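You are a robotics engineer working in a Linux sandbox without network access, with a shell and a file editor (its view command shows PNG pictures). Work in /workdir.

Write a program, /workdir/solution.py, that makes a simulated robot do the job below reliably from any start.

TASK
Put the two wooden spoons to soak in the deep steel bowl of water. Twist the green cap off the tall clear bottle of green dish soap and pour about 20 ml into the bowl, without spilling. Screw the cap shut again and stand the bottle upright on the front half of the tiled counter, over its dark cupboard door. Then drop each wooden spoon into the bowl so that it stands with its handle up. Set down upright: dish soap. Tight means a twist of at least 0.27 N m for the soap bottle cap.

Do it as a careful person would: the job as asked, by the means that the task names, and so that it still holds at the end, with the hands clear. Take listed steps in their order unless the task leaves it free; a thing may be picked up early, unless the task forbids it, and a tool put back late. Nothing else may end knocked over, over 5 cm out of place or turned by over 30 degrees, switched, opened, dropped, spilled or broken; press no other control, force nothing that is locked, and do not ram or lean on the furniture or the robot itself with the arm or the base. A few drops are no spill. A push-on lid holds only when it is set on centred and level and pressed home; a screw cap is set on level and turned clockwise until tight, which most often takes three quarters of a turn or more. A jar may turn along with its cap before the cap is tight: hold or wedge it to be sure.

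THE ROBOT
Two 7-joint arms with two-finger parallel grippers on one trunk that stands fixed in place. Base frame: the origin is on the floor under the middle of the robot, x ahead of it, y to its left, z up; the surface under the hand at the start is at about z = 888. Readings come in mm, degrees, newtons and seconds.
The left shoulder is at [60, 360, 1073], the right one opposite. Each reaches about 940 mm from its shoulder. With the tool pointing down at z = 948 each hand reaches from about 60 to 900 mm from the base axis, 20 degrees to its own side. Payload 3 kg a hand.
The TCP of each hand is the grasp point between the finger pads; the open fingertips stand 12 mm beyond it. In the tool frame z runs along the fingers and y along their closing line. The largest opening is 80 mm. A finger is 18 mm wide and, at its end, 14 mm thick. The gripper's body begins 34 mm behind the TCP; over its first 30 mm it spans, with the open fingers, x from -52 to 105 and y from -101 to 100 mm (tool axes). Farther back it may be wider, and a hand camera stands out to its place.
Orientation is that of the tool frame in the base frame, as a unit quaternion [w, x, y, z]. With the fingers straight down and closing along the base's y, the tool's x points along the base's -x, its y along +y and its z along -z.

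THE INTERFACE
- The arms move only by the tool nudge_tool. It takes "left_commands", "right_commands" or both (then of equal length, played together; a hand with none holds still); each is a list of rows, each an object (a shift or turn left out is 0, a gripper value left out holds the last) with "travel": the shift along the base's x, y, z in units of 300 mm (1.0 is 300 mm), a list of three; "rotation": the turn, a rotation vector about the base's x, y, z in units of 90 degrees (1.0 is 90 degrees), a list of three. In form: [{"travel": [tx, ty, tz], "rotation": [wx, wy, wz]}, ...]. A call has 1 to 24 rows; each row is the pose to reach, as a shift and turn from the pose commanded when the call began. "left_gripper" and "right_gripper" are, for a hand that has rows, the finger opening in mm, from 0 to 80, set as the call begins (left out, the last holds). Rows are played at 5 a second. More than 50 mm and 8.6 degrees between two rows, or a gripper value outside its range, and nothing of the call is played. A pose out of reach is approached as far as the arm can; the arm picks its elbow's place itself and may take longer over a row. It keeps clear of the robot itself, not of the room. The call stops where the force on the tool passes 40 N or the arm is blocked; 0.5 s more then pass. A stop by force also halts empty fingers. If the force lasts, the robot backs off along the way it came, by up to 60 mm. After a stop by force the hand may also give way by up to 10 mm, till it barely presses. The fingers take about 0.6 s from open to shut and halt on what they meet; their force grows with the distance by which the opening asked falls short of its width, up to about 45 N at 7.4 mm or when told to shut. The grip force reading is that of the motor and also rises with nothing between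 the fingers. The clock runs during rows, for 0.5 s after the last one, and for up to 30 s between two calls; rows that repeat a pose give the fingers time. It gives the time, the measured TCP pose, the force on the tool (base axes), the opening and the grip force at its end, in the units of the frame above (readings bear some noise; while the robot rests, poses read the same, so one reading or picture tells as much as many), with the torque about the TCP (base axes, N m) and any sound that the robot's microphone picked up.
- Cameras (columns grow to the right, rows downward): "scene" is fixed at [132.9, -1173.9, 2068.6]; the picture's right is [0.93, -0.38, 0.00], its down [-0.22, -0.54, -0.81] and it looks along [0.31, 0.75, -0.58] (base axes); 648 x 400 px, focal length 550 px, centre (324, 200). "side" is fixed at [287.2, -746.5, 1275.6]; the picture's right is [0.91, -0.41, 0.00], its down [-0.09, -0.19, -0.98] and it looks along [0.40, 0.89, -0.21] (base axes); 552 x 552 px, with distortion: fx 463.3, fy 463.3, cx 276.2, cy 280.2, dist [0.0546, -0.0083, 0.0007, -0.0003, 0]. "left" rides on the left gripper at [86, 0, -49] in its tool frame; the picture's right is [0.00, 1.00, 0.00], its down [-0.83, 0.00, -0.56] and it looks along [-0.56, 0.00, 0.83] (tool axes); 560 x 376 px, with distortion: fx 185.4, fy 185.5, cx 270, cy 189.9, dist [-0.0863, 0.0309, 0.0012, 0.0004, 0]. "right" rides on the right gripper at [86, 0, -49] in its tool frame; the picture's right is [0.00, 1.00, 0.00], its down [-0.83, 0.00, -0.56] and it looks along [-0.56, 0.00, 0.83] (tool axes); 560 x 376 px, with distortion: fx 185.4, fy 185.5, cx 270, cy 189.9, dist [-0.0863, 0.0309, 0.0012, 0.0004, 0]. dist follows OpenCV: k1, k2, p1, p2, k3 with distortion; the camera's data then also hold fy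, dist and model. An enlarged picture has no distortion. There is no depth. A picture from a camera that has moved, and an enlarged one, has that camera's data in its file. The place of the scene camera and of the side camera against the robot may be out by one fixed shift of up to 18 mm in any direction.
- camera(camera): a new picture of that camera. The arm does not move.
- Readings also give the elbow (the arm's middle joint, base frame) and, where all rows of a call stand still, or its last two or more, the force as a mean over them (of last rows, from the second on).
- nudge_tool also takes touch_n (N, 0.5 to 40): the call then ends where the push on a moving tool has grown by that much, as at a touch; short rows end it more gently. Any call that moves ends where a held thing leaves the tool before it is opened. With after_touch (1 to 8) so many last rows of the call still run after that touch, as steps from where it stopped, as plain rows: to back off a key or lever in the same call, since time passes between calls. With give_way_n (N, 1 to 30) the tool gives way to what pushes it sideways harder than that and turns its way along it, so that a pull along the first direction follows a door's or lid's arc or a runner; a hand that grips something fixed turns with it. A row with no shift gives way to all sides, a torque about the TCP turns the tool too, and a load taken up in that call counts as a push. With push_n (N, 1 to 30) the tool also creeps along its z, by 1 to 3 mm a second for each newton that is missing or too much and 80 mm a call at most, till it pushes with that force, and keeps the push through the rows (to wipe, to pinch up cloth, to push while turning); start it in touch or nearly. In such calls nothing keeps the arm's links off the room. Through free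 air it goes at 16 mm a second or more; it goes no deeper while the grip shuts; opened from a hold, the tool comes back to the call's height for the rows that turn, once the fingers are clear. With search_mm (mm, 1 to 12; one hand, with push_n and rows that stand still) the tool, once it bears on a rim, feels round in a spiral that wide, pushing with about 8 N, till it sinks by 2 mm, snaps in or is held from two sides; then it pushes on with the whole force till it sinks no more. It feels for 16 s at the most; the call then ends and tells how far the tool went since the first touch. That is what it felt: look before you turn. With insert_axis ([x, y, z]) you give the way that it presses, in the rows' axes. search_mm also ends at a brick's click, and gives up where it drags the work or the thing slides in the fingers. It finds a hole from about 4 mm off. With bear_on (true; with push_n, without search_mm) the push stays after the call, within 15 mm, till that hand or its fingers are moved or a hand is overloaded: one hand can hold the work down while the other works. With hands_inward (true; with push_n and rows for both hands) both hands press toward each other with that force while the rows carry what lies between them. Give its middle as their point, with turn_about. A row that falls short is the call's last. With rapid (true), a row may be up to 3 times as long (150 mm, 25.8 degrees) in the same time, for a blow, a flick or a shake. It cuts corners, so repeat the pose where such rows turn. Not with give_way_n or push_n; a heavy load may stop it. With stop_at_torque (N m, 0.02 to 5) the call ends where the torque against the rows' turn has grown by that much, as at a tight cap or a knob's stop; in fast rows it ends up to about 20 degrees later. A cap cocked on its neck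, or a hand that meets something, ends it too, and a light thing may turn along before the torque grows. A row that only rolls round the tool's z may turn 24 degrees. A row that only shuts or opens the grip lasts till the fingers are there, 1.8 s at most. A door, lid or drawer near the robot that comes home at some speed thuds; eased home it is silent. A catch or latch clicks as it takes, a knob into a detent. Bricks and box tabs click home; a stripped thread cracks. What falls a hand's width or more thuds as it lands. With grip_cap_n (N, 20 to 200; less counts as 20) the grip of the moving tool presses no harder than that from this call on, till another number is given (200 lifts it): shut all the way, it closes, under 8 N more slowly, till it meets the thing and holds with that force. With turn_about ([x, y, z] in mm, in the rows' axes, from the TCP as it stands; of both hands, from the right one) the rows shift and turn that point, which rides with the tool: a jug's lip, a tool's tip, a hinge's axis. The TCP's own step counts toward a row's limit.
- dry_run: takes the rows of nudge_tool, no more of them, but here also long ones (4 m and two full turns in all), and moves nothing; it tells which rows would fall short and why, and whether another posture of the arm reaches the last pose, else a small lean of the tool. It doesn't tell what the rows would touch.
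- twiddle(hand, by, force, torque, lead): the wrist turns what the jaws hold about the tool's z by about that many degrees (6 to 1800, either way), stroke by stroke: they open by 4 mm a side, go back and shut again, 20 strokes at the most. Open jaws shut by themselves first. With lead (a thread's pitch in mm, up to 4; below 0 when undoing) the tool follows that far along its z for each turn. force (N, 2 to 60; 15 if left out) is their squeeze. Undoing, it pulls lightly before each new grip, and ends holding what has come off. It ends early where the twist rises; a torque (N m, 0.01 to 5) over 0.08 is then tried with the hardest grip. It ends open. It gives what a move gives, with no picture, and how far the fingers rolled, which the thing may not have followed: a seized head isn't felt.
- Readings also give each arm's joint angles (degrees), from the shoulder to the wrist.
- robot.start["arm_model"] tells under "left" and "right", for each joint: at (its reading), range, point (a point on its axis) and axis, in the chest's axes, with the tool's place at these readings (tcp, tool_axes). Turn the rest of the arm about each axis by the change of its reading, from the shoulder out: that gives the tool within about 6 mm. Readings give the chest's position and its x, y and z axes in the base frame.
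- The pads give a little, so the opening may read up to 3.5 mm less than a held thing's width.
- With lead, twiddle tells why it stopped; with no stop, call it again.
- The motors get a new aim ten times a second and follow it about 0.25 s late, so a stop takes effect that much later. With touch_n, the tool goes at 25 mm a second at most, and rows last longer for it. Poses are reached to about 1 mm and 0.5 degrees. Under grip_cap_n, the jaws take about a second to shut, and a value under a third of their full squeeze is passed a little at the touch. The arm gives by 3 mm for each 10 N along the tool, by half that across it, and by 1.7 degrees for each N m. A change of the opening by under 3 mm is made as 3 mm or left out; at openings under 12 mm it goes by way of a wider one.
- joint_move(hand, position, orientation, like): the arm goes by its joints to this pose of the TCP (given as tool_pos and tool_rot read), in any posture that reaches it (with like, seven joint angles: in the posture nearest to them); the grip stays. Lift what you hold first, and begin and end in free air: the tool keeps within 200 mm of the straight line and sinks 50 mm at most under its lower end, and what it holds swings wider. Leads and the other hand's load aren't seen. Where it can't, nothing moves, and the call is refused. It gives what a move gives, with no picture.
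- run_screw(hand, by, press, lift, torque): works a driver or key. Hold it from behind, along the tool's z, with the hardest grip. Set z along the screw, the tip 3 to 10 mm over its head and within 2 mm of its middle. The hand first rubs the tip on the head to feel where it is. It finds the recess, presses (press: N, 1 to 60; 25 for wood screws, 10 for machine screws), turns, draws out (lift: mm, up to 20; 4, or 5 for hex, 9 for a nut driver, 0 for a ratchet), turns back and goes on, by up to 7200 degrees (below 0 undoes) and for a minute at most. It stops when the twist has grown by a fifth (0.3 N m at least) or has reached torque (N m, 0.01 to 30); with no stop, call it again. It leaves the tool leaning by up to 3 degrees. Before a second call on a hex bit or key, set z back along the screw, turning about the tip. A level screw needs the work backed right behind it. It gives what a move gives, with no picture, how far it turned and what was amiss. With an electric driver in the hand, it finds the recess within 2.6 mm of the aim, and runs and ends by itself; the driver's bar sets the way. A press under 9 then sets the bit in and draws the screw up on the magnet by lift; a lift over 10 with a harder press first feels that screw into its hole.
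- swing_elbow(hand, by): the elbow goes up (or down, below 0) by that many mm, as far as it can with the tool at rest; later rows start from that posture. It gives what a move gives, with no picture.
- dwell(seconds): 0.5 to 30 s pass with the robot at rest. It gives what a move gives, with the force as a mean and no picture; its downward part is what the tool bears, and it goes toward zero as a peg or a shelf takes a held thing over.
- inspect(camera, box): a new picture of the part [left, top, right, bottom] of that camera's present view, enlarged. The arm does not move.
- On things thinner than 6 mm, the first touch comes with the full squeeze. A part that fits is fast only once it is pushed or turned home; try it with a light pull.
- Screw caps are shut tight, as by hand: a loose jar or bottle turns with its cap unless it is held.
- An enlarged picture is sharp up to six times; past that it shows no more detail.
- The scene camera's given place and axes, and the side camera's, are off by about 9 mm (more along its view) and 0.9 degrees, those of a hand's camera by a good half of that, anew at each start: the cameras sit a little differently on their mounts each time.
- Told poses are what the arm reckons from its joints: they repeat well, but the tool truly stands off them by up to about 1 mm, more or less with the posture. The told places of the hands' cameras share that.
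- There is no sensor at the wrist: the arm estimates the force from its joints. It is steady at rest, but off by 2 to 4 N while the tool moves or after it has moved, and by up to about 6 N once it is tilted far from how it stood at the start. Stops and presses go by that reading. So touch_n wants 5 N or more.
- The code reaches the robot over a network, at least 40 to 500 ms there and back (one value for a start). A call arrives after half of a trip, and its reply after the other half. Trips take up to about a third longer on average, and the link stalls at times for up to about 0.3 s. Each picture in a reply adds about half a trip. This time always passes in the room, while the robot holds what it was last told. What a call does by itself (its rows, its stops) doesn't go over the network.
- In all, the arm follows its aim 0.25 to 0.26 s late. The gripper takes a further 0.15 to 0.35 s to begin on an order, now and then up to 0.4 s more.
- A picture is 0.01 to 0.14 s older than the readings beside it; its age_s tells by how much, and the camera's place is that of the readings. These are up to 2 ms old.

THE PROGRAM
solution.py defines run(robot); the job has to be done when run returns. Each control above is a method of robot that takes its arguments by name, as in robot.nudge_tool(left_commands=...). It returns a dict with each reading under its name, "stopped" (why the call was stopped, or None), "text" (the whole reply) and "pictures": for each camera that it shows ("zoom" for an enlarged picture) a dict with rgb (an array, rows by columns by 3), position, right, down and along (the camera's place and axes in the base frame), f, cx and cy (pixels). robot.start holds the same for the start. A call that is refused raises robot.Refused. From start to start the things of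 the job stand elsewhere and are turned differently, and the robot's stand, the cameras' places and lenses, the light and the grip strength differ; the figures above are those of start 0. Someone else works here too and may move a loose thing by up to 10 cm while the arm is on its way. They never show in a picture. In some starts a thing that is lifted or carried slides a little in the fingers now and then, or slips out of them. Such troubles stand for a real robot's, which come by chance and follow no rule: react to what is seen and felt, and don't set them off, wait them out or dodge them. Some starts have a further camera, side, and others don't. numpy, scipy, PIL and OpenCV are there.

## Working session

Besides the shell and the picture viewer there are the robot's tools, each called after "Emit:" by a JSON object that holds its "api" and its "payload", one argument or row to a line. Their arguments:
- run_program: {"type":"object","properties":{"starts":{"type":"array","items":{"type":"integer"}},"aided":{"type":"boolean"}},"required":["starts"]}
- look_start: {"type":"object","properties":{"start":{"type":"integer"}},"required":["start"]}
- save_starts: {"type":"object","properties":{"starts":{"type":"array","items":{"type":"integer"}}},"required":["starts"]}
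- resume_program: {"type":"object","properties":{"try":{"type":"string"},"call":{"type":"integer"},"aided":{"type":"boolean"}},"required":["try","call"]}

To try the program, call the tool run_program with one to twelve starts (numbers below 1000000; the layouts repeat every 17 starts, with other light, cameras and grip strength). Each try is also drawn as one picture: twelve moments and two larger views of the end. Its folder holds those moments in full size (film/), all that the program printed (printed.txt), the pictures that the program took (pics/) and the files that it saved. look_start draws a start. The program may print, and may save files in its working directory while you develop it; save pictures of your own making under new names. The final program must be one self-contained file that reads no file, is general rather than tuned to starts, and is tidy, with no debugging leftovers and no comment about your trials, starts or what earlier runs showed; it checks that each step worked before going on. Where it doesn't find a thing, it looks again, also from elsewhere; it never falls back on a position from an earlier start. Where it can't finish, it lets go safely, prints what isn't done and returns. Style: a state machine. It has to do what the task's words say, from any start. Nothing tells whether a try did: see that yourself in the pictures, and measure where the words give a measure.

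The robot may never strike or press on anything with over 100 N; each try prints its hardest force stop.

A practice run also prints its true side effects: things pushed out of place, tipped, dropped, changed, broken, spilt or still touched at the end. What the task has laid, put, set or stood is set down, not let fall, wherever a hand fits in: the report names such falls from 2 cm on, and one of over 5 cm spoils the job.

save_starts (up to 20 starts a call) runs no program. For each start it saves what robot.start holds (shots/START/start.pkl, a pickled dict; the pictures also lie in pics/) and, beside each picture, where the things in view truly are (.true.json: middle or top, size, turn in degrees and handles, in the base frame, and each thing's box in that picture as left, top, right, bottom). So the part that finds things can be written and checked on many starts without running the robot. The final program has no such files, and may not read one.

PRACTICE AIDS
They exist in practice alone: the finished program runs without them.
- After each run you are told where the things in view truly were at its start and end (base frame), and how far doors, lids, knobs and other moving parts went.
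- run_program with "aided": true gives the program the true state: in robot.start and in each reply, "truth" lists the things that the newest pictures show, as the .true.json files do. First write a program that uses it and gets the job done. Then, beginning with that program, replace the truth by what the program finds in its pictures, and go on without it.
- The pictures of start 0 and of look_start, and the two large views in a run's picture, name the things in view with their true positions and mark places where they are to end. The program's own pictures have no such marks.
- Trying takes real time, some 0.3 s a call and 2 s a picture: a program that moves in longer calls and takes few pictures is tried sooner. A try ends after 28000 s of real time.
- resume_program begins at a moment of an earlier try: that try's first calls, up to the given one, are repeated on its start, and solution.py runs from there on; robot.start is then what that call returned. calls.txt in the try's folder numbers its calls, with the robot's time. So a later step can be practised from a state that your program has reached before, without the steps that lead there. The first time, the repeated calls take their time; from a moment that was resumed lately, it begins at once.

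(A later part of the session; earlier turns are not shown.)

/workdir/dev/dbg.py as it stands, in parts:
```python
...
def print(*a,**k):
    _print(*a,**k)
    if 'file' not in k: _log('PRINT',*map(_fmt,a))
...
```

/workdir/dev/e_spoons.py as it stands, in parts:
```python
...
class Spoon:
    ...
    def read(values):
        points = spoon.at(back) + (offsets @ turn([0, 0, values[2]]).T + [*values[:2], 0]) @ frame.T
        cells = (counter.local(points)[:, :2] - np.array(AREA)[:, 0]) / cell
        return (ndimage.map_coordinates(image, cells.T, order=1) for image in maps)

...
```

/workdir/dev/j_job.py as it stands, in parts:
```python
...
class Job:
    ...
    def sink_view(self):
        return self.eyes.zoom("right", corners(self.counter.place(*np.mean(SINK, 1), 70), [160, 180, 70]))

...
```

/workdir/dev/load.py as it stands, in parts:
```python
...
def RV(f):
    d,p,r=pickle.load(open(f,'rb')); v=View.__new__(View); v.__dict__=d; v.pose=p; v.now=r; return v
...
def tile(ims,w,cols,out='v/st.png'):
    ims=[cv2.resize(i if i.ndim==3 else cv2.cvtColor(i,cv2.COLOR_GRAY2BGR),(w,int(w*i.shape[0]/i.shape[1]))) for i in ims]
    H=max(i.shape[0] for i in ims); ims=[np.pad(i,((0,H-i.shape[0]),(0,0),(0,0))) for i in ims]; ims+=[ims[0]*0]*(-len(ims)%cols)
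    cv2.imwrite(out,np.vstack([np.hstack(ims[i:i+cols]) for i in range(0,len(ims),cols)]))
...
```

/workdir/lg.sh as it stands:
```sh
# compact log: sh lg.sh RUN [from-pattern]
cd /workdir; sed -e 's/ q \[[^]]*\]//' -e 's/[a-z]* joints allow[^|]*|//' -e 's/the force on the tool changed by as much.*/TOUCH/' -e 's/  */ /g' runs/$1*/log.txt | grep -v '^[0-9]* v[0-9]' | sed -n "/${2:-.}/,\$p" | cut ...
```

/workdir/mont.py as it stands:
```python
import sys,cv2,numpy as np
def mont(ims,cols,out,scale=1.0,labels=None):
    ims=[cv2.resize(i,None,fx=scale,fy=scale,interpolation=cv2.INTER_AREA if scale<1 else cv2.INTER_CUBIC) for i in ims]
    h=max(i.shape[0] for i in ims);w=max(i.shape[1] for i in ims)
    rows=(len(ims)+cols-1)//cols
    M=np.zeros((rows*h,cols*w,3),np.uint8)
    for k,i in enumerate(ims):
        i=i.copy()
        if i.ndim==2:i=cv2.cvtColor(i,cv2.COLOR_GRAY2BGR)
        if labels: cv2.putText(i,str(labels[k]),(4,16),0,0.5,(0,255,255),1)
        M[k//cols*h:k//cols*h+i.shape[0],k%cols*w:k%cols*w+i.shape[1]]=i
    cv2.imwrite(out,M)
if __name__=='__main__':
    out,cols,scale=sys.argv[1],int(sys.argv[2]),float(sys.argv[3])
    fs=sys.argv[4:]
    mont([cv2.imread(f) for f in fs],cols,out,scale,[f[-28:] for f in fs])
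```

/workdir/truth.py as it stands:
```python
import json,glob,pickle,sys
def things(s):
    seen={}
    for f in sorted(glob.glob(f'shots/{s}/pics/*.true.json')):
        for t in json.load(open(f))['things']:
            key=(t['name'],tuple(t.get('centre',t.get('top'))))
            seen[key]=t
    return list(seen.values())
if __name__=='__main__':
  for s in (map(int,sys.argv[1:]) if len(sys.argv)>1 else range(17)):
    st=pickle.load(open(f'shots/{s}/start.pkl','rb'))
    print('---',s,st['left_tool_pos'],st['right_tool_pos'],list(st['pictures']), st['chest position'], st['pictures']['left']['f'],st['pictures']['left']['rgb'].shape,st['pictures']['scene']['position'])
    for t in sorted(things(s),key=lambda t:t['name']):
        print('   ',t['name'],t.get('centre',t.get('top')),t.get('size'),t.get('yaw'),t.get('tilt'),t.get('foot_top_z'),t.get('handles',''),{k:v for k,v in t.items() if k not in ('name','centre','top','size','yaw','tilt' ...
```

```bash
cd /workdir && cat > /tmp/a.py <<'E'
exec(open('dev/load.py').read())
for f in sorted(glob.glob('runs/030_start5/v*.pkl'))[-26:]:
    v=RV(f)
    for t in v.now.get('truth',[]):
        if 'tap' in t['name']: print(f[-30:],{k:x for k,x in t.items() if k!='box'})
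ims=[RV(f).rgb[::-1,::-1,::-1].copy() for f in sorted(glob.glob('runs/030_start5/v*sink_view.pkl'))[-5:]]+[RV(sorted(glob.glob('runs/030_start16/v*sink_view.pkl'))[-1]).rgb[::-1,::-1,::-1].copy()]
tile(ims,520,3)
E
python3 /tmp/a.py | cut -c1-260; sh lg.sh 030_start15 '^112 ' 160 | grep -v truth | head -50
```

```text
30_start5/v140_l_look_over.pkl {'name': 'hand sink cold tap', 'centre': [929.0, -214.0, 947.0], 'handles': [[905.0, -215.0, 972.0]], 'moves': 'turns', 'axis': [0.0, 0.0, 1.0], 'pivot': [933.0, -213.0, 922.0], 'now': 3.5, 'shut_open': [0.0, 90.0]}
30_start5/v140_l_look_over.pkl {'name': 'hand sink hot tap', 'centre': [929.0, -109.0, 947.0], 'handles': [[905.0, -109.0, 972.0]], 'moves': 'turns', 'axis': [0.0, 0.0, -1.0], 'pivot': [933.0, -109.0, 922.0], 'now': 0.0, 'shut_open': [0.0, 90.0]}
30_start5/v141_r_look_over.pkl {'name': 'hand sink cold tap', 'centre': [929.0, -214.0, 947.0], 'handles': [[905.0, -215.0, 972.0]], 'moves': 'turns', 'axis': [0.0, 0.0, 1.0], 'pivot': [933.0, -213.0, 922.0], 'now': 3.5, 'shut_open': [0.0, 90.0]}
30_start5/v141_r_look_over.pkl {'name': 'hand sink hot tap', 'centre': [929.0, -109.0, 947.0], 'handles': [[905.0, -109.0, 972.0]], 'moves': 'turns', 'axis': [0.0, 0.0, -1.0], 'pivot': [933.0, -109.0, 922.0], 'now': 0.0, 'shut_open': [0.0, 90.0]}
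30_start5/v142_r_look_over.pkl {'name': 'hand sink cold tap', 'centre': [929.0, -214.0, 947.0], 'handles': [[905.0, -215.0, 972.0]], 'moves': 'turns', 'axis': [0.0, 0.0, 1.0], 'pivot': [933.0, -213.0, 922.0], 'now': 3.5, 'shut_open': [0.0, 90.0]}
30_start5/v142_r_look_over.pkl {'name': 'hand sink hot tap', 'centre': [929.0, -109.0, 947.0], 'handles': [[905.0, -109.0, 972.0]], 'moves': 'turns', 'axis': [0.0, 0.0, -1.0], 'pivot': [933.0, -109.0, 922.0], 'now': 0.0, 'shut_open': [0.0, 90.0]}
tart5/v147_l_look_at_spoon.pkl {'name': 'hand sink hot tap', 'centre': [929.0, -109.0, 947.0], 'handles': [[905.0, -109.0, 972.0]], 'moves': 'turns', 'axis': [0.0, 0.0, -1.0], 'pivot': [933.0, -109.0, 922.0], 'now': 0.0, 'shut_open': [0.0, 90.0]}
tart5/v147_l_look_at_spoon.pkl {'name': 'hand sink cold tap', 'centre': [929.0, -214.0, 947.0], 'handles': [[905.0, -215.0, 972.0]], 'moves': 'turns', 'axis': [0.0, 0.0, 1.0], 'pivot': [933.0, -213.0, 922.0], 'now': 3.5, 'shut_open': [0.0, 90.0]}
tart5/v149_l_look_at_spoon.pkl {'name': 'hand sink hot tap', 'centre': [929.0, -109.0, 947.0], 'handles': [[905.0, -109.0, 972.0]], 'moves': 'turns', 'axis': [0.0, 0.0, -1.0], 'pivot': [933.0, -109.0, 922.0], 'now': 0.0, 'shut_open': [0.0, 90.0]}
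tart5/v149_l_look_at_spoon.pkl {'name': 'hand sink cold tap', 'centre': [929.0, -214.0, 947.0], 'handles': [[905.0, -215.0, 972.0]], 'moves': 'turns', 'axis': [0.0, 0.0, 1.0], 'pivot': [933.0, -213.0, 922.0], 'now': 3.5, 'shut_open': [0.0, 90.0]}
s/030_start5/v156_l_survey.pkl {'name': 'hand sink cold tap', 'centre': [929.0, -214.0, 947.0], 'handles': [[905.0, -215.0, 972.0]], 'moves': 'turns', 'axis': [0.0, 0.0, 1.0], 'pivot': [933.0, -213.0, 922.0], 'now': 3.5, 'shut_open': [0.0, 90.0]}
s/030_start5/v156_l_survey.pkl {'name': 'hand sink hot tap', 'centre': [929.0, -109.0, 947.0], 'handles': [[905.0, -109.0, 972.0]], 'moves': 'turns', 'axis': [0.0, 0.0, -1.0], 'pivot': [933.0, -109.0, 922.0], 'now': 0.0, 'shut_open': [0.0, 90.0]}
s/030_start5/v157_r_survey.pkl {'name': 'hand sink cold tap', 'centre': [929.0, -214.0, 947.0], 'handles': [[905.0, -215.0, 972.0]], 'moves': 'turns', 'axis': [0.0, 0.0, 1.0], 'pivot': [933.0, -213.0, 922.0], 'now': 3.5, 'shut_open': [0.0, 90.0]}
s/030_start5/v157_r_survey.pkl {'name': 'hand sink hot tap', 'centre': [929.0, -109.0, 947.0], 'handles': [[905.0, -109.0, 972.0]], 'moves': 'turns', 'axis': [0.0, 0.0, -1.0], 'pivot': [933.0, -109.0, 922.0], 'now': 0.0, 'shut_open': [0.0, 90.0]}
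30_start5/v158_r_sink_view.pkl {'name': 'hand sink cold tap', 'centre': [929.0, -214.0, 947.0], 'handles': [[905.0, -215.0, 972.0]], 'moves': 'turns', 'axis': [0.0, 0.0, 1.0], 'pivot': [933.0, -213.0, 922.0], 'now': 3.5, 'shut_open': [0.0, 90.0]}
30_start5/v158_r_sink_view.pkl {'name': 'hand sink hot tap', 'centre': [929.0, -109.0, 947.0], 'handles': [[905.0, -109.0, 972.0]], 'moves': 'turns', 'axis': [0.0, 0.0, -1.0], 'pivot': [933.0, -109.0, 922.0], 'now': 0.0, 'shut_open': [0.0, 90.0]}
30_start5/v159_l_look_over.pkl {'name': 'hand sink cold tap', 'centre': [929.0, -214.0, 947.0], 'handles': [[905.0, -215.0, 972.0]], 'moves': 'turns', 'axis': [0.0, 0.0, 1.0], 'pivot': [933.0, -213.0, 922.0], 'now': 3.5, 'shut_open': [0.0, 90.0]}
30_start5/v159_l_look_over.pkl {'name': 'hand sink hot tap', 'centre': [929.0, -109.0, 947.0], 'handles': [[905.0, -109.0, 972.0]], 'moves': 'turns', 'axis': [0.0, 0.0, -1.0], 'pivot': [933.0, -109.0, 922.0], 'now': 0.0, 'shut_open': [0.0, 90.0]}
30_start5/v160_l_look_over.pkl {'name': 'hand sink cold tap', 'centre': [929.0, -214.0, 947.0], 'handles': [[905.0, -215.0, 972.0]], 'moves': 'turns', 'axis': [0.0, 0.0, 1.0], 'pivot': [933.0, -213.0, 922.0], 'now': 3.5, 'shut_open': [0.0, 90.0]}
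30_start5/v160_l_look_over.pkl {'name': 'hand sink hot tap', 'centre': [929.0, -109.0, 947.0], 'handles': [[905.0, -109.0, 972.0]], 'moves': 'turns', 'axis': [0.0, 0.0, -1.0], 'pivot': [933.0, -109.0, 922.0], 'now': 0.0, 'shut_open': [0.0, 90.0]}
30_start5/v161_r_look_over.pkl {'name': 'hand sink cold tap', 'centre': [929.0, -214.0, 947.0], 'handles': [[905.0, -215.0, 972.0]], 'moves': 'turns', 'axis': [0.0, 0.0, 1.0], 'pivot': [933.0, -213.0, 922.0], 'now': 3.5, 'shut_open': [0.0, 90.0]}
30_start5/v161_r_look_over.pkl {'name': 'hand sink hot tap', 'centre': [929.0, -109.0, 947.0], 'handles': [[905.0, -109.0, 972.0]], 'moves': 'turns', 'axis': [0.0, 0.0, -1.0], 'pivot': [933.0, -109.0, 922.0], 'now': 0.0, 'shut_open': [0.0, 90.0]}
30_start5/v162_r_look_over.pkl {'name': 'hand sink cold tap', 'centre': [929.0, -214.0, 947.0], 'handles': [[905.0, -215.0, 972.0]], 'moves': 'turns', 'axis': [0.0, 0.0, 1.0], 'pivot': [933.0, -213.0, 922.0], 'now': 3.5, 'shut_open': [0.0, 90.0]}
30_start5/v162_r_look_over.pkl {'name': 'hand sink hot tap', 'centre': [929.0, -109.0, 947.0], 'handles': [[905.0, -109.0, 972.0]], 'moves': 'turns', 'axis': [0.0, 0.0, -1.0], 'pivot': [933.0, -109.0, 922.0], 'now': 0.0, 'shut_open': [0.0, 90.0]}
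tart5/v167_l_look_at_spoon.pkl {'name': 'hand sink hot tap', 'centre': [929.0, -109.0, 947.0], 'handles': [[905.0, -109.0, 972.0]], 'moves': 'turns', 'axis': [0.0, 0.0, -1.0], 'pivot': [933.0, -109.0, 922.0], 'now': 0.0, 'shut_open': [0.0, 90.0]}
tart5/v167_l_look_at_spoon.pkl {'name': 'hand sink cold tap', 'centre': [929.0, -214.0, 947.0], 'handles': [[905.0, -215.0, 972.0]], 'moves': 'turns', 'axis': [0.0, 0.0, 1.0], 'pivot': [933.0, -213.0, 922.0], 'now': 3.5, 'shut_open': [0.0, 90.0]}
tart5/v169_l_look_at_spoon.pkl {'name': 'hand sink hot tap', 'centre': [929.0, -109.0, 947.0], 'handles': [[905.0, -109.0, 972.0]], 'moves': 'turns', 'axis': [0.0, 0.0, -1.0], 'pivot': [933.0, -109.0, 922.0], 'now': 0.0, 'shut_open': [0.0, 90.0]}
tart5/v169_l_look_at_spoon.pkl {'name': 'hand sink cold tap', 'centre': [929.0, -214.0, 947.0], 'handles': [[905.0, -215.0, 972.0]], 'moves': 'turns', 'axis': [0.0, 0.0, 1.0], 'pivot': [933.0, -213.0, 922.0], 'now': 3.5, 'shut_open': [0.0, 90.0]}
s/030_start5/v181_l_survey.pkl {'name': 'hand sink cold tap', 'centre': [929.0, -214.0, 947.0], 'handles': [[905.0, -215.0, 972.0]], 'moves': 'turns', 'axis': [0.0, 0.0, 1.0], 'pivot': [933.0, -213.0, 922.0], 'now': 3.5, 'shut_open': [0.0, 90.0]}
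s/030_start5/v181_l_survey.pkl {'name': 'hand sink hot tap', 'centre': [929.0, -109.0, 947.0], 'handles': [[905.0, -109.0, 972.0]], 'moves': 'turns', 'axis': [0.0, 0.0, -1.0], 'pivot': [933.0, -109.0, 922.0], 'now': 0.0, 'shut_open': [0.0, 90.0]}
s/030_start5/v182_r_survey.pkl {'name': 'hand sink cold tap', 'centre': [929.0, -214.0, 947.0], 'handles': [[905.0, -215.0, 972.0]], 'moves': 'turns', 'axis': [0.0, 0.0, 1.0], 'pivot': [933.0, -213.0, 922.0], 'now': 3.5, 'shut_open': [0.0, 90.0]}
s/030_start5/v182_r_survey.pkl {'name': 'hand sink hot tap', 'centre': [929.0, -109.0, 947.0], 'handles': [[905.0, -109.0, 972.0]], 'moves': 'turns', 'axis': [0.0, 0.0, -1.0], 'pivot': [933.0, -109.0, 922.0], 'now': 0.0, 'shut_open': [0.0, 90.0]}
30_start5/v183_r_sink_view.pkl {'name': 'hand sink cold tap', 'centre': [929.0, -214.0, 947.0], 'handles': [[905.0, -215.0, 972.0]], 'moves': 'turns', 'axis': [0.0, 0.0, 1.0], 'pivot': [933.0, -213.0, 922.0], 'now': 3.5, 'shut_open': [0.0, 90.0]}
30_start5/v183_r_sink_view.pkl {'name': 'hand sink hot tap', 'centre': [929.0, -109.0, 947.0], 'handles': [[905.0, -109.0, 972.0]], 'moves': 'turns', 'axis': [0.0, 0.0, -1.0], 'pivot': [933.0, -109.0, 922.0], 'now': 0.0, 'shut_open': [0.0, 90.0]}
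30_start5/v184_l_look_over.pkl {'name': 'hand sink cold tap', 'centre': [929.0, -214.0, 947.0], 'handles': [[905.0, -215.0, 972.0]], 'moves': 'turns', 'axis': [0.0, 0.0, 1.0], 'pivot': [933.0, -213.0, 922.0], 'now': 3.5, 'shut_open': [0.0, 90.0]}
30_start5/v184_l_look_over.pkl {'name': 'hand sink hot tap', 'centre': [929.0, -109.0, 947.0], 'handles': [[905.0, -109.0, 972.0]], 'moves': 'turns', 'axis': [0.0, 0.0, -1.0], 'pivot': [933.0, -109.0, 922.0], 'now': 0.0, 'shut_open': [0.0, 90.0]}
30_start5/v185_l_look_over.pkl {'name': 'hand sink cold tap', 'centre': [929.0, -214.0, 947.0], 'handles': [[905.0, -215.0, 972.0]], 'moves': 'turns', 'axis': [0.0, 0.0, 1.0], 'pivot': [933.0, -213.0, 922.0], 'now': 3.5, 'shut_open': [0.0, 90.0]}
30_start5/v185_l_look_over.pkl {'name': 'hand sink hot tap', 'centre': [929.0, -109.0, 947.0], 'handles': [[905.0, -109.0, 972.0]], 'moves': 'turns', 'axis': [0.0, 0.0, -1.0], 'pivot': [933.0, -109.0, 922.0], 'now': 0.0, 'shut_open': [0.0, 90.0]}
30_start5/v186_r_look_over.pkl {'name': 'hand sink cold tap', 'centre': [929.0, -214.0, 947.0], 'handles': [[905.0, -215.0, 972.0]], 'moves': 'turns', 'axis': [0.0, 0.0, 1.0], 'pivot': [933.0, -213.0, 922.0], 'now': 3.5, 'shut_open': [0.0, 90.0]}
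30_start5/v186_r_look_over.pkl {'name': 'hand sink hot tap', 'centre': [929.0, -109.0, 947.0], 'handles': [[905.0, -109.0, 972.0]], 'moves': 'turns', 'axis': [0.0, 0.0, -1.0], 'pivot': [933.0, -109.0, 922.0], 'now': 0.0, 'shut_open': [0.0, 90.0]}
30_start5/v187_r_look_over.pkl {'name': 'hand sink cold tap', 'centre': [929.0, -214.0, 947.0], 'handles': [[905.0, -215.0, 972.0]], 'moves': 'turns', 'axis': [0.0, 0.0, 1.0], 'pivot': [933.0, -213.0, 922.0], 'now': 3.5, 'shut_open': [0.0, 90.0]}
30_start5/v187_r_look_over.pkl {'name': 'hand sink hot tap', 'centre': [929.0, -109.0, 947.0], 'handles': [[905.0, -109.0, 972.0]], 'moves': 'turns', 'axis': [0.0, 0.0, -1.0], 'pivot': [933.0, -109.0, 922.0], 'now': 0.0, 'shut_open': [0.0, 90.0]}
tart5/v191_r_look_at_spoon.pkl {'name': 'hand sink hot tap', 'centre': [929.0, -109.0, 947.0], 'handles': [[905.0, -109.0, 972.0]], 'moves': 'turns', 'axis': [0.0, 0.0, -1.0], 'pivot': [933.0, -109.0, 922.0], 'now': 0.0, 'shut_open': [0.0, 90.0]}
tart5/v191_r_look_at_spoon.pkl {'name': 'hand sink cold tap', 'centre': [929.0, -214.0, 947.0], 'handles': [[905.0, -215.0, 972.0]], 'moves': 'turns', 'axis': [0.0, 0.0, 1.0], 'pivot': [933.0, -213.0, 922.0], 'now': 3.5, 'shut_open': [0.0, 90.0]}
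tart5/v193_r_look_at_spoon.pkl {'name': 'hand sink hot tap', 'centre': [929.0, -109.0, 947.0], 'handles': [[905.0, -109.0, 972.0]], 'moves': 'turns', 'axis': [0.0, 0.0, -1.0], 'pivot': [933.0, -109.0, 922.0], 'now': 0.0, 'shut_open': [0.0, 90.0]}
tart5/v193_r_look_at_spoon.pkl {'name': 'hand sink cold tap', 'centre': [929.0, -214.0, 947.0], 'handles': [[905.0, -215.0, 972.0]], 'moves': 'turns', 'axis': [0.0, 0.0, 1.0], 'pivot': [933.0, -213.0, 922.0], 'now': 3.5, 'shut_open': [0.0, 90.0]}
s/030_start5/v207_l_survey.pkl {'name': 'hand sink cold tap', 'centre': [929.0, -214.0, 947.0], 'handles': [[905.0, -215.0, 972.0]], 'moves': 'turns', 'axis': [0.0, 0.0, 1.0], 'pivot': [933.0, -213.0, 922.0], 'now': 3.5, 'shut_open': [0.0, 90.0]}
s/030_start5/v207_l_survey.pkl {'name': 'hand sink hot tap', 'centre': [929.0, -109.0, 947.0], 'handles': [[905.0, -109.0, 972.0]], 'moves': 'turns', 'axis': [0.0, 0.0, -1.0], 'pivot': [933.0, -109.0, 922.0], 'now': 0.0, 'shut_open': [0.0, 90.0]}
s/030_start5/v208_r_survey.pkl {'name': 'hand sink cold tap', 'centre': [929.0, -214.0, 947.0], 'handles': [[905.0, -215.0, 972.0]], 'moves': 'turns', 'axis': [0.0, 0.0, 1.0], 'pivot': [933.0, -213.0, 922.0], 'now': 3.5, 'shut_open': [0.0, 90.0]}
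s/030_start5/v208_r_survey.pkl {'name': 'hand sink hot tap', 'centre': [929.0, -109.0, 947.0], 'handles': [[905.0, -109.0, 972.0]], 'moves': 'turns', 'axis': [0.0, 0.0, -1.0], 'pivot': [933.0, -109.0, 922.0], 'now': 0.0, 'shut_open': [0.0, 90.0]}
30_start5/v209_r_sink_view.pkl {'name': 'hand sink cold tap', 'centre': [929.0, -214.0, 947.0], 'handles': [[905.0, -215.0, 972.0]], 'moves': 'turns', 'axis': [0.0, 0.0, 1.0], 'pivot': [933.0, -213.0, 922.0], 'now': 3.5, 'shut_open': [0.0, 90.0]}
30_start5/v209_r_sink_view.pkl {'name': 'hand sink hot tap', 'centre': [929.0, -109.0, 947.0], 'handles': [[905.0, -109.0, 972.0]], 'moves': 'turns', 'axis': [0.0, 0.0, -1.0], 'pivot': [933.0, -109.0, 922.0], 'now': 0.0, 'shut_open': [0.0, 90.0]}
112 t207 nudge l [ 668.6 299.4 1169.2 95.2 0.2] F [ 1. 1.4 -1.4] w 30.7 
113 t209 nudge l {'touch_n': 6} [ 668.5 299.6 1160.3 95.2 0.2] F [ 1. -0.1 0.8] w 30.7 stopped in row 4 (left hand): TOUCH
114 t210 nudge l [ 667.9 299.3 1169.8 95.2 0.2] F [1. 0.2 0.2] w 30.7 
115 t211 nudge l [ 671.8 299.7 1169.4 95.2 -0.3] F [ 0.7 -0.5 -0.5] w 30.7 
116 t213 nudge l {'touch_n': 6} [ 671.9 299.2 1160.3 94.6 0.1] F [-0.4 1.3 0.9] w 30.7 stopped in row 5 (left hand): TOUCH
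117 t214 nudge l [ 671.9 299.1 1168.7 94.6 0.1] F [ 1.3 1.1 -1. ] w 30.7 
118 t215 nudge l [ 675.7 304. 1169.5 95.3 0.1] F [-0.8 0.9 1.2] w 30.4 
119 t217 nudge l {'touch_n': 6} [ 675.4 304. 1162.3 95.2 -0.2] F [1.8 0.6 0.4] w 30.4 stopped in row 5 (left hand): TOUCH
120 t218 nudge l [ 675.5 304. 1168.9 95.2 -0.2] F [ 2.2 -0.3 -1.5] w 30.4 
121 t219 nudge l [ 674.2 306.7 1169.8 95.2 0.1] F [ 2.8 -0.1 -0.6] w 30.4 
122 t221 nudge l {'touch_n': 6} [ 674. 306.9 1160.4 95.2 0.1] F [1.6 1.4 2.6] w 30.7 stopped in row 5 (left hand): TOUCH
123 t222 nudge l [ 673.9 307. 1169. 95.2 0.1] F [0.4 1.4 1.2] w 30.4 
124 t223 nudge l [ 672. 308.6 1169.7 95.2 -0.1] F [0.5 0.3 0. ] w 30.4 
125 t225 nudge l {'touch_n': 6} [ 671.7 308.3 1160.3 95.2 -0.3] F [2.6 0.6 1.5] w 30.4 stopped in row 5 (left hand): TOUCH
126 t226 nudge l [ 671.5 307.7 1169.1 95.3 0.1] F [1.6 0.7 0.5] w 30.4 
127 t227 nudge l [ 668.7 308.8 1169.3 94.8 -0.2] F [0.5 0.7 0.1] w 30.4 
128 t229 nudge l {'touch_n': 6} [ 668.8 308.6 1160.4 94.8 -0.2] F [2.6 0.5 0.2] w 30.4 stopped in row 5 (left hand): TOUCH
129 t230 nudge l [ 668.6 308.4 1168.9 94.8 -0.2] F [ 1.6 1.3 -1. ] w 30.4 
130 t231 nudge l [ 665.2 306.9 1169.5 95.3 -0.2] F [2.4 2. 1.4] w 30.4 
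131 t233 nudge l {'touch_n': 6} [ 665.7 306.9 1160.4 95.3 0.2] F [0.7 1.6 2.7] w 30.4 stopped in row 5 (left hand): TOUCH
132 t234 nudge l [ 665.5 306.9 1168.8 95.3 0.2] F [ 0.5 -0.5 0.3] w 30.4 
133 t236 nudge l [ 663.6 303.6 1169.9 95.3 0.2] F [ 0.3 1.2 -0.2] w 30.4 
134 t237 nudge l {'touch_n': 6} [ 664. 303.7 1160.3 95.3 0.1] F [1.3 2.1 0.2] w 30.4 stopped in row 6 (left hand): TOUCH
135 t239 nudge l [ 664.2 303.6 1168.7 94.8 -0.1] F [ 0.5 0.5 -0.7] w 30.4 
136 t240 nudge l [ 664.1 301.3 1169.6 95.3 -0.1] F [0. 1.3 0.8] w 30.4 
137 t242 nudge l {'touch_n': 6} [ 663.4 300.7 1160.4 95.3 -0. ] F [ 1.4 -0.1 -0.4] w 30.4 stopped in row 5 (left hand): TOUCH
138 t243 nudge l [ 663.8 300.6 1168.7 95.3 0.3] F [ 1.4 2.9 -0.1] w 30.4 
139 t244 nudge l [ 665.2 298.2 1169.4 95.3 -0.2] F [-0.3 3. 0.6] w 30.4 
140 t246 nudge l {'touch_n': 6} [ 665.3 298.2 1160.3 94.8 -0.2] F [-0.3 2. 1.9] w 30.4 stopped in row 5 (left hand): TOUCH
141 t247 nudge l [ 665.3 298. 1169.2 94.8 -0.2] F [1.1 2.1 1. ] w 30.4 
142 t248 nudge l [ 668.1 296.5 1169.1 95.3 0.2] F [ 1.5 -0.3 0.5] w 30.4 
143 t250 nudge l {'touch_n': 6} [ 668.5 296.5 1153.4 95.3 0.3] F [0.4 1. 1. ] w 30.4 stopped in row 6 (left hand): TOUCH
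144 t268 twidd l {'by': 720, 'force': 45, 'torque': 0.6, 'lead': 3.3} [ 668.6 296.6 1150.7 224.2 -0.3] F [-0.2 1. 0.2] w 47.5 fingers rolled: 243.0 | strokes: 3
145 t270 nudge l {'left_gripper': 53.5} [ 668.6 296.6 1150.7 224.2 -0.3] F [-0.3 0.9 0.2] w 53.5 
146 t271 nudge l {'left_gripper': 70.0} [ 668.5 296.6 1150.8 224.2 -0.3] F [-0.2 0.9 0.2] w 69.5 
147 t273 nudge l [ 668.3 296.6 1220.6 224. -0.3] F [1.1 0.6 0. ] w 69.5 
148 t275 nudge r {'right_gripper': 44.6} [ 667.6 295.9 988.2 -102.7 -89.9] F [3.7 1.3 0.6] w 44.7 
149 t277 nudge r {'right_gripper': 80.0} [ 667.6 295.9 988.2 -102.7 -89.9] F [3.6 1.3 0.7] w 79.8 
150 t279 nudge r [ 645.7 198.2 988.4 -102.7 -89.9] F [ 2.3 0.6 -0.7] w 79.8 
===== stand_bottle 150
151 t283 nudge l [ 667.4 303.4 1225.1 314.9 -0.3] F [0.9 1. 0.2] w 69.5 
 find_cap ([669.2 297. 888. ], 0.99) 0.1s
153 t285 nudge l {'left_gripper': 70.0} [ 669.1 296.9 1179.6 315. 0.3] F [ 2.2 1.9 -0.1] w 69.5 
154 t287 nudge l {'touch_n': 8} [ 669.2 297.2 1150.4 315. -0.2] F [1.2 0.6 1.7] w 69.5 
 find_cap ([667.7 298.8 888. ], 0.60) 0.1s
156 t290 nudge l {'left_gripper': 0.0} [ 669.6 297.4 1149.8 314.9 -0.4] F [ 2.4 -1. 1.4] w 30.9 
157 t291 nudge l [ 669.5 297.4 1162.5 314.9 -0.4] F [-0.1 0.7 -1. ] w 30.9 
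158 t292 nudge l [ 671.5 303.6 1161.8 315. 0.3] F [ 1.2 0.3 -0.5] w 30.9 
159 t294 nudge l {'touch_n': 6} [ 671.7 303.6 1149.8 315. 0.3] F [1.6 2.3 1.6] w 30.9 
160 t296 nudge l {'left_gripper': 36.9} [ 671.7 303.4 1148.8 314.9 -0.2] F [2.1 0.2 1.3] w 37.0 
```

View /workdir/v/st.png

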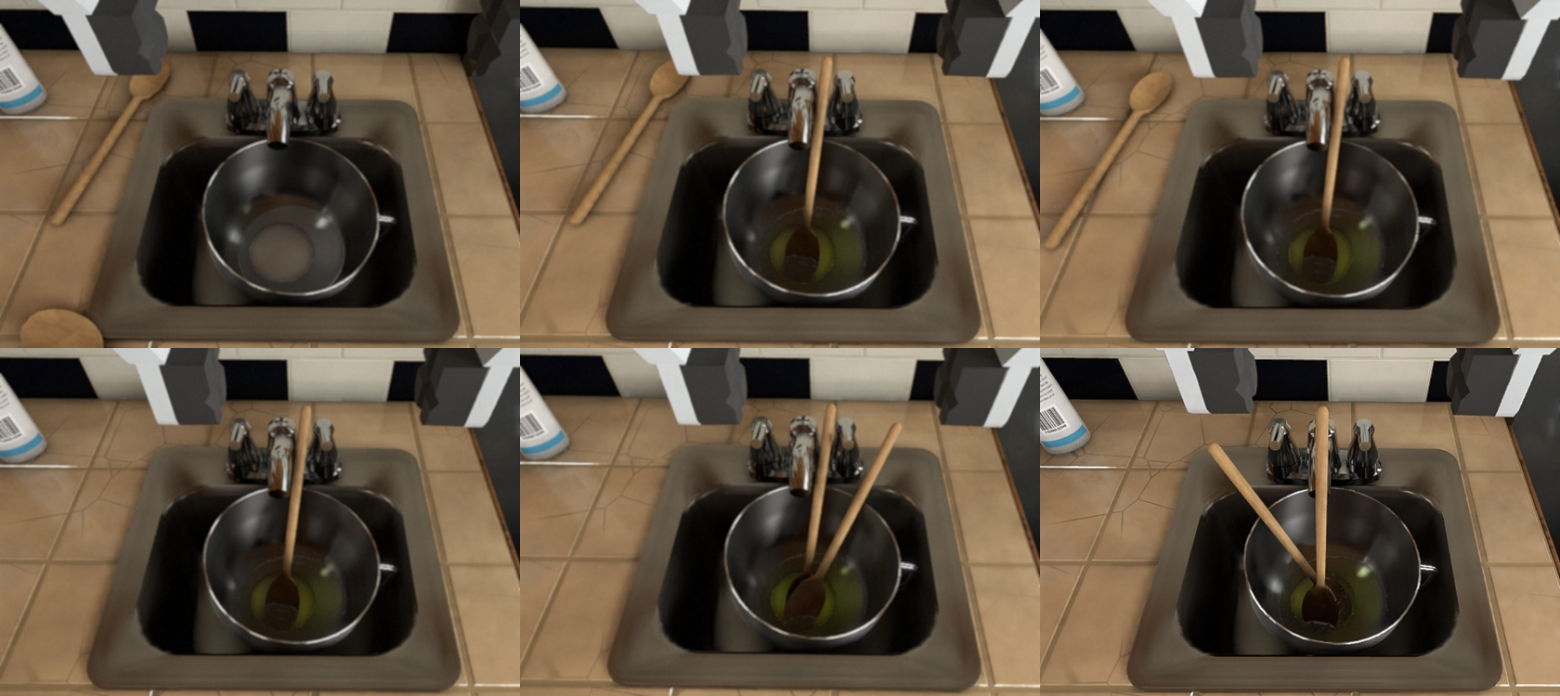

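```bash
cd /workdir && cat dev/t5.py && cat dev/f_things.py && cat dev/fake.py | head -60
```

```text
exec(open('dev/fake.py').read())
for n in map(int,sys.argv[1:]) if len(sys.argv)>1 else range(17):
    C,rig,P,bowl,spoons,B=scene(n); P.put_spoons('flat spoons',spoons); foot,az=plan_work(P,bowl,spoons)
    P.put("bottle", (foot + 215 * UP, 215, 40), (foot + 280 * UP, 70, 22))
    for o in HANDS: rig.reach(o,pose_at([min(330,C.origin[0]-130), 400 if o == "left" else -450, 1300]))
    line=f'L{n} G{C.origin[:2]} foot{C.local(foot)[:2]}'; tried=[]; standing=[]; t=time.time()
    for k in range(7):
        if not spoons: break
        try: w=plan_spoons(P,bowl,spoons,standing,tried); state,sp,h=w['state'],w['spoon'],w['hand']
        except Trouble as e: line+='\n   FAIL'; break
        spoons=[s for s in spoons if s is not sp]
        line+=f"\n   {state[:5]} {h[0]} {C.local(sp.at(149.5))[:2].round()} {azimuth_of(sp.way):.0f} m{w['merit']:.2f} d{w['back']} f{w['flip']} r{w['rake']}"
        if state=='soak_spoon':
            line+=f" s{w['side']} g{w['gap']}"; standing.append(leaning_spoon(bowl,w['side'],-30)); tried=[]
        elif state=='shift_spoon':
            tried.append(sp); tip=w['put'][:3]+axes_of(w['put'])@w['tip']; spoons.append(Spoon(tip,heading(w['put'][3]-90*(1-w['flip'])))); line+=f" lift{w['lift']} draw{w['draw']}"
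        else:
            c=sp.at(w['back'])+(w['drawn']-w['grip'])[:3]*0.85; d=sp.at(50)-c; d/=norm(d); spoons.append(Spoon(sp.at(50)+50*d,d))
    print(line,' %.0fs'%(time.time()-t),flush=True)


# ---------------------------------------------------------------- finding the bottle and the bowl

CAP_RADIUS, CAP_LOW, CAP_HIGH = 15.2, 252.5, 267.5    # heights are over the bottle's foot
OVAL = 0.61                                           # the bottle's depth to its width
POOL = np.array([(1.2, 31, 20.8), (8.4, 38.4, 25.4), (25, 37.3, 22.8), (100, 31, 19)])    # the soap's height, half width, half depth
SOAP_PER_ML = 930.0                                   # cubic mm within that outline for each ml
LABEL = ([-25, -12, 0, 20, 40, 60], [-23.2, -20.2, -19.0, -20.6, -22.8, -24.5])    # its x and z in the tool frame
RIM_RADIUS, BOWL_DEPTH = 97.7, 146.0
RING = heading(np.arange(0, 360, 5))


def greenness(view):
    """Above 0 where a picture is greener than the tiles and not blue, grey or white."""
    red, green, blue = np.moveaxis(view.colours(), -1, 0)
    return green - red - 0.43 * np.maximum(blue - red, -0.1) - np.maximum(blue - red - 0.45, 0)


def best_place(centre, reach, cell, score):
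    """The place in a level square round centre that scores highest, and its score."""
    x, y = grid([(-reach, reach + cell / 2)] * 2, cell)
    places = centre + vector(x, y, 0).reshape(-1, 1, 3)
    scores = score(places)
    return places[np.argmax(scores), 0], float(scores.max())


def find_foot(views, centre, reach):
    """Where all the views see green soap just over the counter."""
    images = [np.clip(greenness(view) / 0.1, -1, 1.5) for view in views]
    disc = np.concatenate([RING[::9] * 7, RING[::6] * 17]) + 8 * UP

    def score(places):
        samples = [view.sample(places + disc, image) for view, image in zip(views, images)]
        return np.prod([np.maximum((green * seen).mean(1), 0) for green, seen in samples], 0) ** (1 / len(views))

    foot, match = best_place(at_height(centre, TOP), reach, 4.0, score)
    return foot if match > 0.4 else None


def find_cap(view, foot, reach):
    """Fit the cap's outline. Returns the point under it at the height of foot, and the match."""
    image = np.clip(greenness(view) / 0.12, 0, 1)
    away = (RING @ (foot - view.eye) > 0)[:, None]
    edge = RING * CAP_RADIUS + UP * np.where(away, CAP_HIGH, CAP_LOW)
    match = 0.0
    for reach, cell, gap in ((reach, 2.0, 3.0), (4.0, 0.25, 0.8)):
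        def score(places):
            (inner, seen), (outer, _) = (view.sample(places + edge + RING * side, image) for side in (-gap, gap))
            return ((inner - outer) * seen).mean(1)

        foot, match = best_place(foot, reach, cell, score)
    return foot, match


def find_front(view, foot, yaw):
    """Which end of the bottle's width the cap's flap points to: yaw or its opposite. The label is on the other."""
    far = yaw if heading(yaw) @ (foot - view.eye) > 0 else yaw + 180
    x, y = grid(((21, 26), (-3, 3.1)), 1.0)
    green = view.sample(foot + vector(x, y, CAP_HIGH + 5) @ turn([0, 0, far]).T, greenness(view))[0]
    return far if (green > 0.06).mean() > 0.4 else far + 180


def oval(yaw):
    return (RING * [1, OVAL, 1]) @ turn([0, 0, yaw]).T


def find_yaw(view, foot):
    """The direction of the bottle's width, by the outline of its soap seen from above."""
    image = np.clip(greenness(view) / 0.07, 0, 1)
    matches = []
    for yaw in range(0, 180, 2):
        ring = oval(yaw)
        heights = np.where(ring @ (foot - view.eye) > 0, 16, 4)[:, None] * UP

        def score(places):
            inner, outer = (view.sample(places + ring * size + heights, image)[0] for size in (35, 43))
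            return (inner - outer).mean(1)

        matches.append(best_place(foot, 9.0, 1.5, score)[1])
    weights = np.maximum(matches - 0.9 * np.max(matches), 0) + 1e-9
    return azimuth_of(weights @ heading(np.arange(0, 360, 4))) / 2, max(matches)


class Bowl:
    def __init__(self, centre, tilt):
        self.centre, self.axes = centre, turn([*tilt, 0])
        self.bottom = centre - BOWL_DEPTH * self.axes[:, 2]

    def rim(self, radius=RIM_RADIUS):
        return self.centre + radius * RING @ self.axes.T


def find_bowl(view, counter):
    """Fit a circle to the bowl's rim, a thin bright line in the sink."""
    middle = counter.place(*np.mean(SINK, 1), 22)
    pixel = norm(view.eye - middle) / view.lens[0, 0]
    size = int(9 / pixel) | 1
    ridge = cv2.morphologyEx(view.colours()[..., 1], cv2.MORPH_TOPHAT, np.ones((size, size)))
    ridge = cv2.GaussianBlur(np.minimum(ridge / 0.4, 1), (0, 0), 1.5 / pixel)

    def score(rims):
        return view.sample(rims, ridge)[0].mean(1)

    best = (0.0,)
    for height in (-10, 0, 10):
        for tilt in ((0, 0), (8, 0), (-8, 0), (0, 8), (0, -8)):
            ring = Bowl(np.zeros(3), tilt).rim()
            centre, match = best_place(middle + height * UP, 70, 3.0, lambda places: score(places + ring))
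            best = max(best, (match, *centre, *tilt))
    fit = polish(lambda values: -score(Bowl(values[:3], values[3:]).rim()[None])[0], best[1:], 2)
    return Bowl(fit.x[:3], fit.x[3:]), -fit.fun


def leaning_spoon(bowl, side, offset, aside=0.0):
    """A spoon that leans on the rim at this side of the bowl, its tip offset toward that side and aside."""
    out, across = (heading(azimuth) @ bowl.axes.T for azimuth in (side, side + 90))
    tip = bowl.bottom + np.asarray(offset)[..., None] * out + np.asarray(aside)[..., None] * across
    way = tip - (bowl.centre + (RIM_RADIUS - HANDLE / 2) * out)
    return Spoon(tip, way / norm(way)[..., None])


def find_standing(view, bowl):
    """Up to two spoons that lean on the rim, by their handles: lines of warmer colour that end as a spoon does."""
    spoons = leaning_spoon(bowl, *choices(np.arange(0, 360, 2), np.arange(-48, 9, 8), np.arange(-40, 41, 5)))
    distances = np.arange(110, SPOON - 5, 6)
    points = spoons.tip[:, None] - distances[:, None] * spoons.way[:, None]
    colours, sight = view.colours(), points - view.eye
    aside = np.cross(sight / norm(sight)[..., None], spoons.way[:, None])
    lengths = 6 * norm(aside)    # as they appear
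    aside *= 11 / norm(aside)[..., None]
    on, left, right = (view.sample(points + side * aside, colours[..., 0] - colours[..., 2])[0] for side in (0, 1, -1))
    contrast = np.clip((on - np.maximum(left, right)) / 0.08, 0, 1)
    depth = (bowl.centre - points) @ bowl.axes[:, 2]
    through_rim = points + sight * (depth / (sight @ bowl.axes[:, 2]))[..., None]
    lengths *= (depth <= 0) | (norm(through_rim - bowl.centre) < RIM_RADIUS - 5)
    found = []
    for _ in range(2):
        matches = ((contrast - 0.4) * lengths).sum(1) / 100
        best = np.argmax(matches)
        if matches[best] < 0.3:
            break
        found.append(Spoon(spoons.tip[best], spoons.way[best], matches[best]))
        normal = np.cross(spoons.tip[best] - view.eye, spoons.way[best])
        contrast *= abs(sight @ normal) / norm(normal) > 8
    return found


def pool_size(height):
    return np.array([np.interp(height, POOL[:, 0], POOL[:, i]) for i in (1, 2)])


def soap_volume(level):
    return float(np.pi * pool_size(np.linspace(POOL[0, 0], level, 100)).prod(0).mean() * (level - POOL[0, 0]) / SOAP_PER_ML)


def find_soap(view, foot, azimuth):
    """Fit the outline of the soap in the standing bottle. Returns its volume and the misfit."""
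    green = cv2.GaussianBlur(greenness(view), (0, 0), 1.0)
    green -= np.median(green)
    labels, count = ndimage.label(ndimage.binary_opening(green > 0.07, iterations=3))
    if not count:
        return None, np.inf
    soap = labels == 1 + np.argmax(np.bincount(labels.ravel())[1:])
    ways = RING[:, :2].T
    seen = (np.argwhere(soap)[:, ::-1] @ ways).max(0)
    pixel = norm(view.eye - foot) / view.lens[0, 0]

    def misfit(values):
        level, ahead, up, size, twist = values
        shape = np.concatenate([RING * [*pool_size(z), 0] + z * UP for z in (POOL[0, 0], min(level, POOL[1, 0]), level)])
        outline = view.project(foot + size * shape @ turn([0, 0, azimuth + twist]).T + ahead * heading(azimuth) + up * UP)
        return np.r_[((outline @ ways).max(0) - seen) * pixel, 0.1 * twist, 30 * (size - 1)]

    fit = optimize.least_squares(misfit, [15, 0, 0, 1, 0], loss="soft_l1", f_scale=0.3)
    return soap_volume(fit.x[0]), float(abs(fit.fun).mean())


class Label:
    """Follows the bottle's slips in the fingers by the print on its label, which faces the hand's camera.

    The slide is in the tool's axes; the pivot is the angle by which the bottle tips further than the hand.
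    """

    def __init__(self, view, tool):
        self.slide, self.pivot = np.zeros(3), 0.0
        read = self.reader(view, tool)
        self.coarse, self.fine = (read(self.points(cell)) for cell in (0.8, 0.4))

    @staticmethod
    def points(cell, margin=0.0):
        x, y = grid(((-24 - margin, 57 + margin), (-9 - margin / 4, 9 + margin / 4)), cell)
        return vector(x, y, np.interp(x, *LABEL) + y * y / 26)

    @staticmethod
    def reader(view, tool):
        image = view.colours()[..., 0]

        def read(points):
            flat = cv2.GaussianBlur(view.sample(tool[0] + points @ tool[1].T, image)[0], (0, 0), 1.0)
            flat -= cv2.GaussianBlur(flat, (0, 0), 2.0)
            return flat / np.sqrt(cv2.GaussianBlur(flat * flat, (0, 0), 6.0) + 1e-5)

        return read

    def follow(self, view, tool):
        """Update slide and pivot from a new picture, if it shows the label. Returns the match."""
        read, points, wide = self.reader(view, tool), self.points(0.4), self.points(0.8, 6.4)

        def mismatch(values):
            return -np.corrcoef(read(points @ turn([0, -values[3], 0]).T + values[:3]).ravel(), self.fine.ravel())[0, 1]

        def guesses(along):
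            for pivot, depth in zip(*choices(self.pivot + np.arange(-9, 9.1, 0.6), np.arange(-4, 6.1, 0.4))):
                axes, slide = turn([0, -pivot, 0]), self.slide + [along, 0, depth]
                match = cv2.matchTemplate(read(wide @ axes.T + slide), self.coarse, cv2.TM_CCOEFF_NORMED)
                i, j = np.unravel_index(np.argmax(match), match.shape)
                yield match[i, j], *(slide + axes @ [0.8 * i - 6.4, 0.8 * j - 1.6, 0]), pivot

        fit = polish(mismatch, [*self.slide, self.pivot], 0.3)
        if -fit.fun < 0.45 or abs(fit.x[3] - self.pivot) > 0.35 or norm(fit.x[:3] - self.slide) > 1.1:
            for along in (0, -11, 11, -22, 22):
                fits = [polish(mismatch, guess[1:], 0.3) for guess in sorted(guesses(along))[-4:]]
                fit = min(fit, *fits, key=lambda fit: fit.fun)
                if -fit.fun > 0.45:
                    break
        if -fit.fun > 0.35:
            self.slide, self.pivot = fit.x[:3], fit.x[3]
        return -fit.fun
exec(open('dev/load.py').read())
class Fake:
    def __init__(s,st):
        s.arms={h:Arm(st,h) for h in HANDS}; s.q={h:np.array(st[h+'_joint angles']) for h in HANDS}
        r=Rig.__new__(Rig); r.now=st; r.yaw=dict.fromkeys(HANDS,0.); s.p={h:r.pose(h) for h in HANDS}
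    def pose(s,h): return s.p[h]
    def joints(s,h): return s.q[h]
    def reach(s,h,*poses,**k):
        for b in poses:
            for p in between(s.p[h],b,30,8): s.q[h]=s.arms[h].follow(s.q[h][None],p[None])[0][0]
            s.p[h]=b
def scene(n):
    st=pickle.load(open(f'shots/{n}/start.pkl','rb')); A=things(n); T={t['name']:t for t in A}; G=np.array(T['tiled counter'].get('centre',T['tiled counter'].get('top')))
    C=Counter(G[0],G[1],0); rig=Fake(st); P=Planner(rig,st,C); bowl=Bowl(C.place(106,-379,23),(8.3,-1))
    spoons=[Spoon(at_height(np.array(t['centre']),894)+heading(t['yaw'])*149.5,heading(t['yaw'])) for t in A if t['name']=='wooden spoon']
    P.put('bowl',(bowl.centre+15*UP,100,103))
    rig.reach('right',pose_at(C.place(-60,-400,345))); rig.reach('left',pose_at(C.place(-60,-90,350)))
    return C,rig,P,bowl,spoons,at_height(np.array(T['dish soap bottle']['centre']),TOP)
def why(P,h,q,load=NO_LOAD):
    c,r=P.arms[h].balls(q[None],load); l=P.counter.local(c)[0]; out=[]
    for n,pr in [*P.things.items(),('top',WORKTOP)]:
        for k,p in enumerate(pr):
            d=prism_distance(l,p[None])-r[0]; out.append((round(float(d.min())),n,k,int(d.argmin())))
    return sorted(out)[:3],'slack %.0f'%P.arms[h].slack(q)
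```

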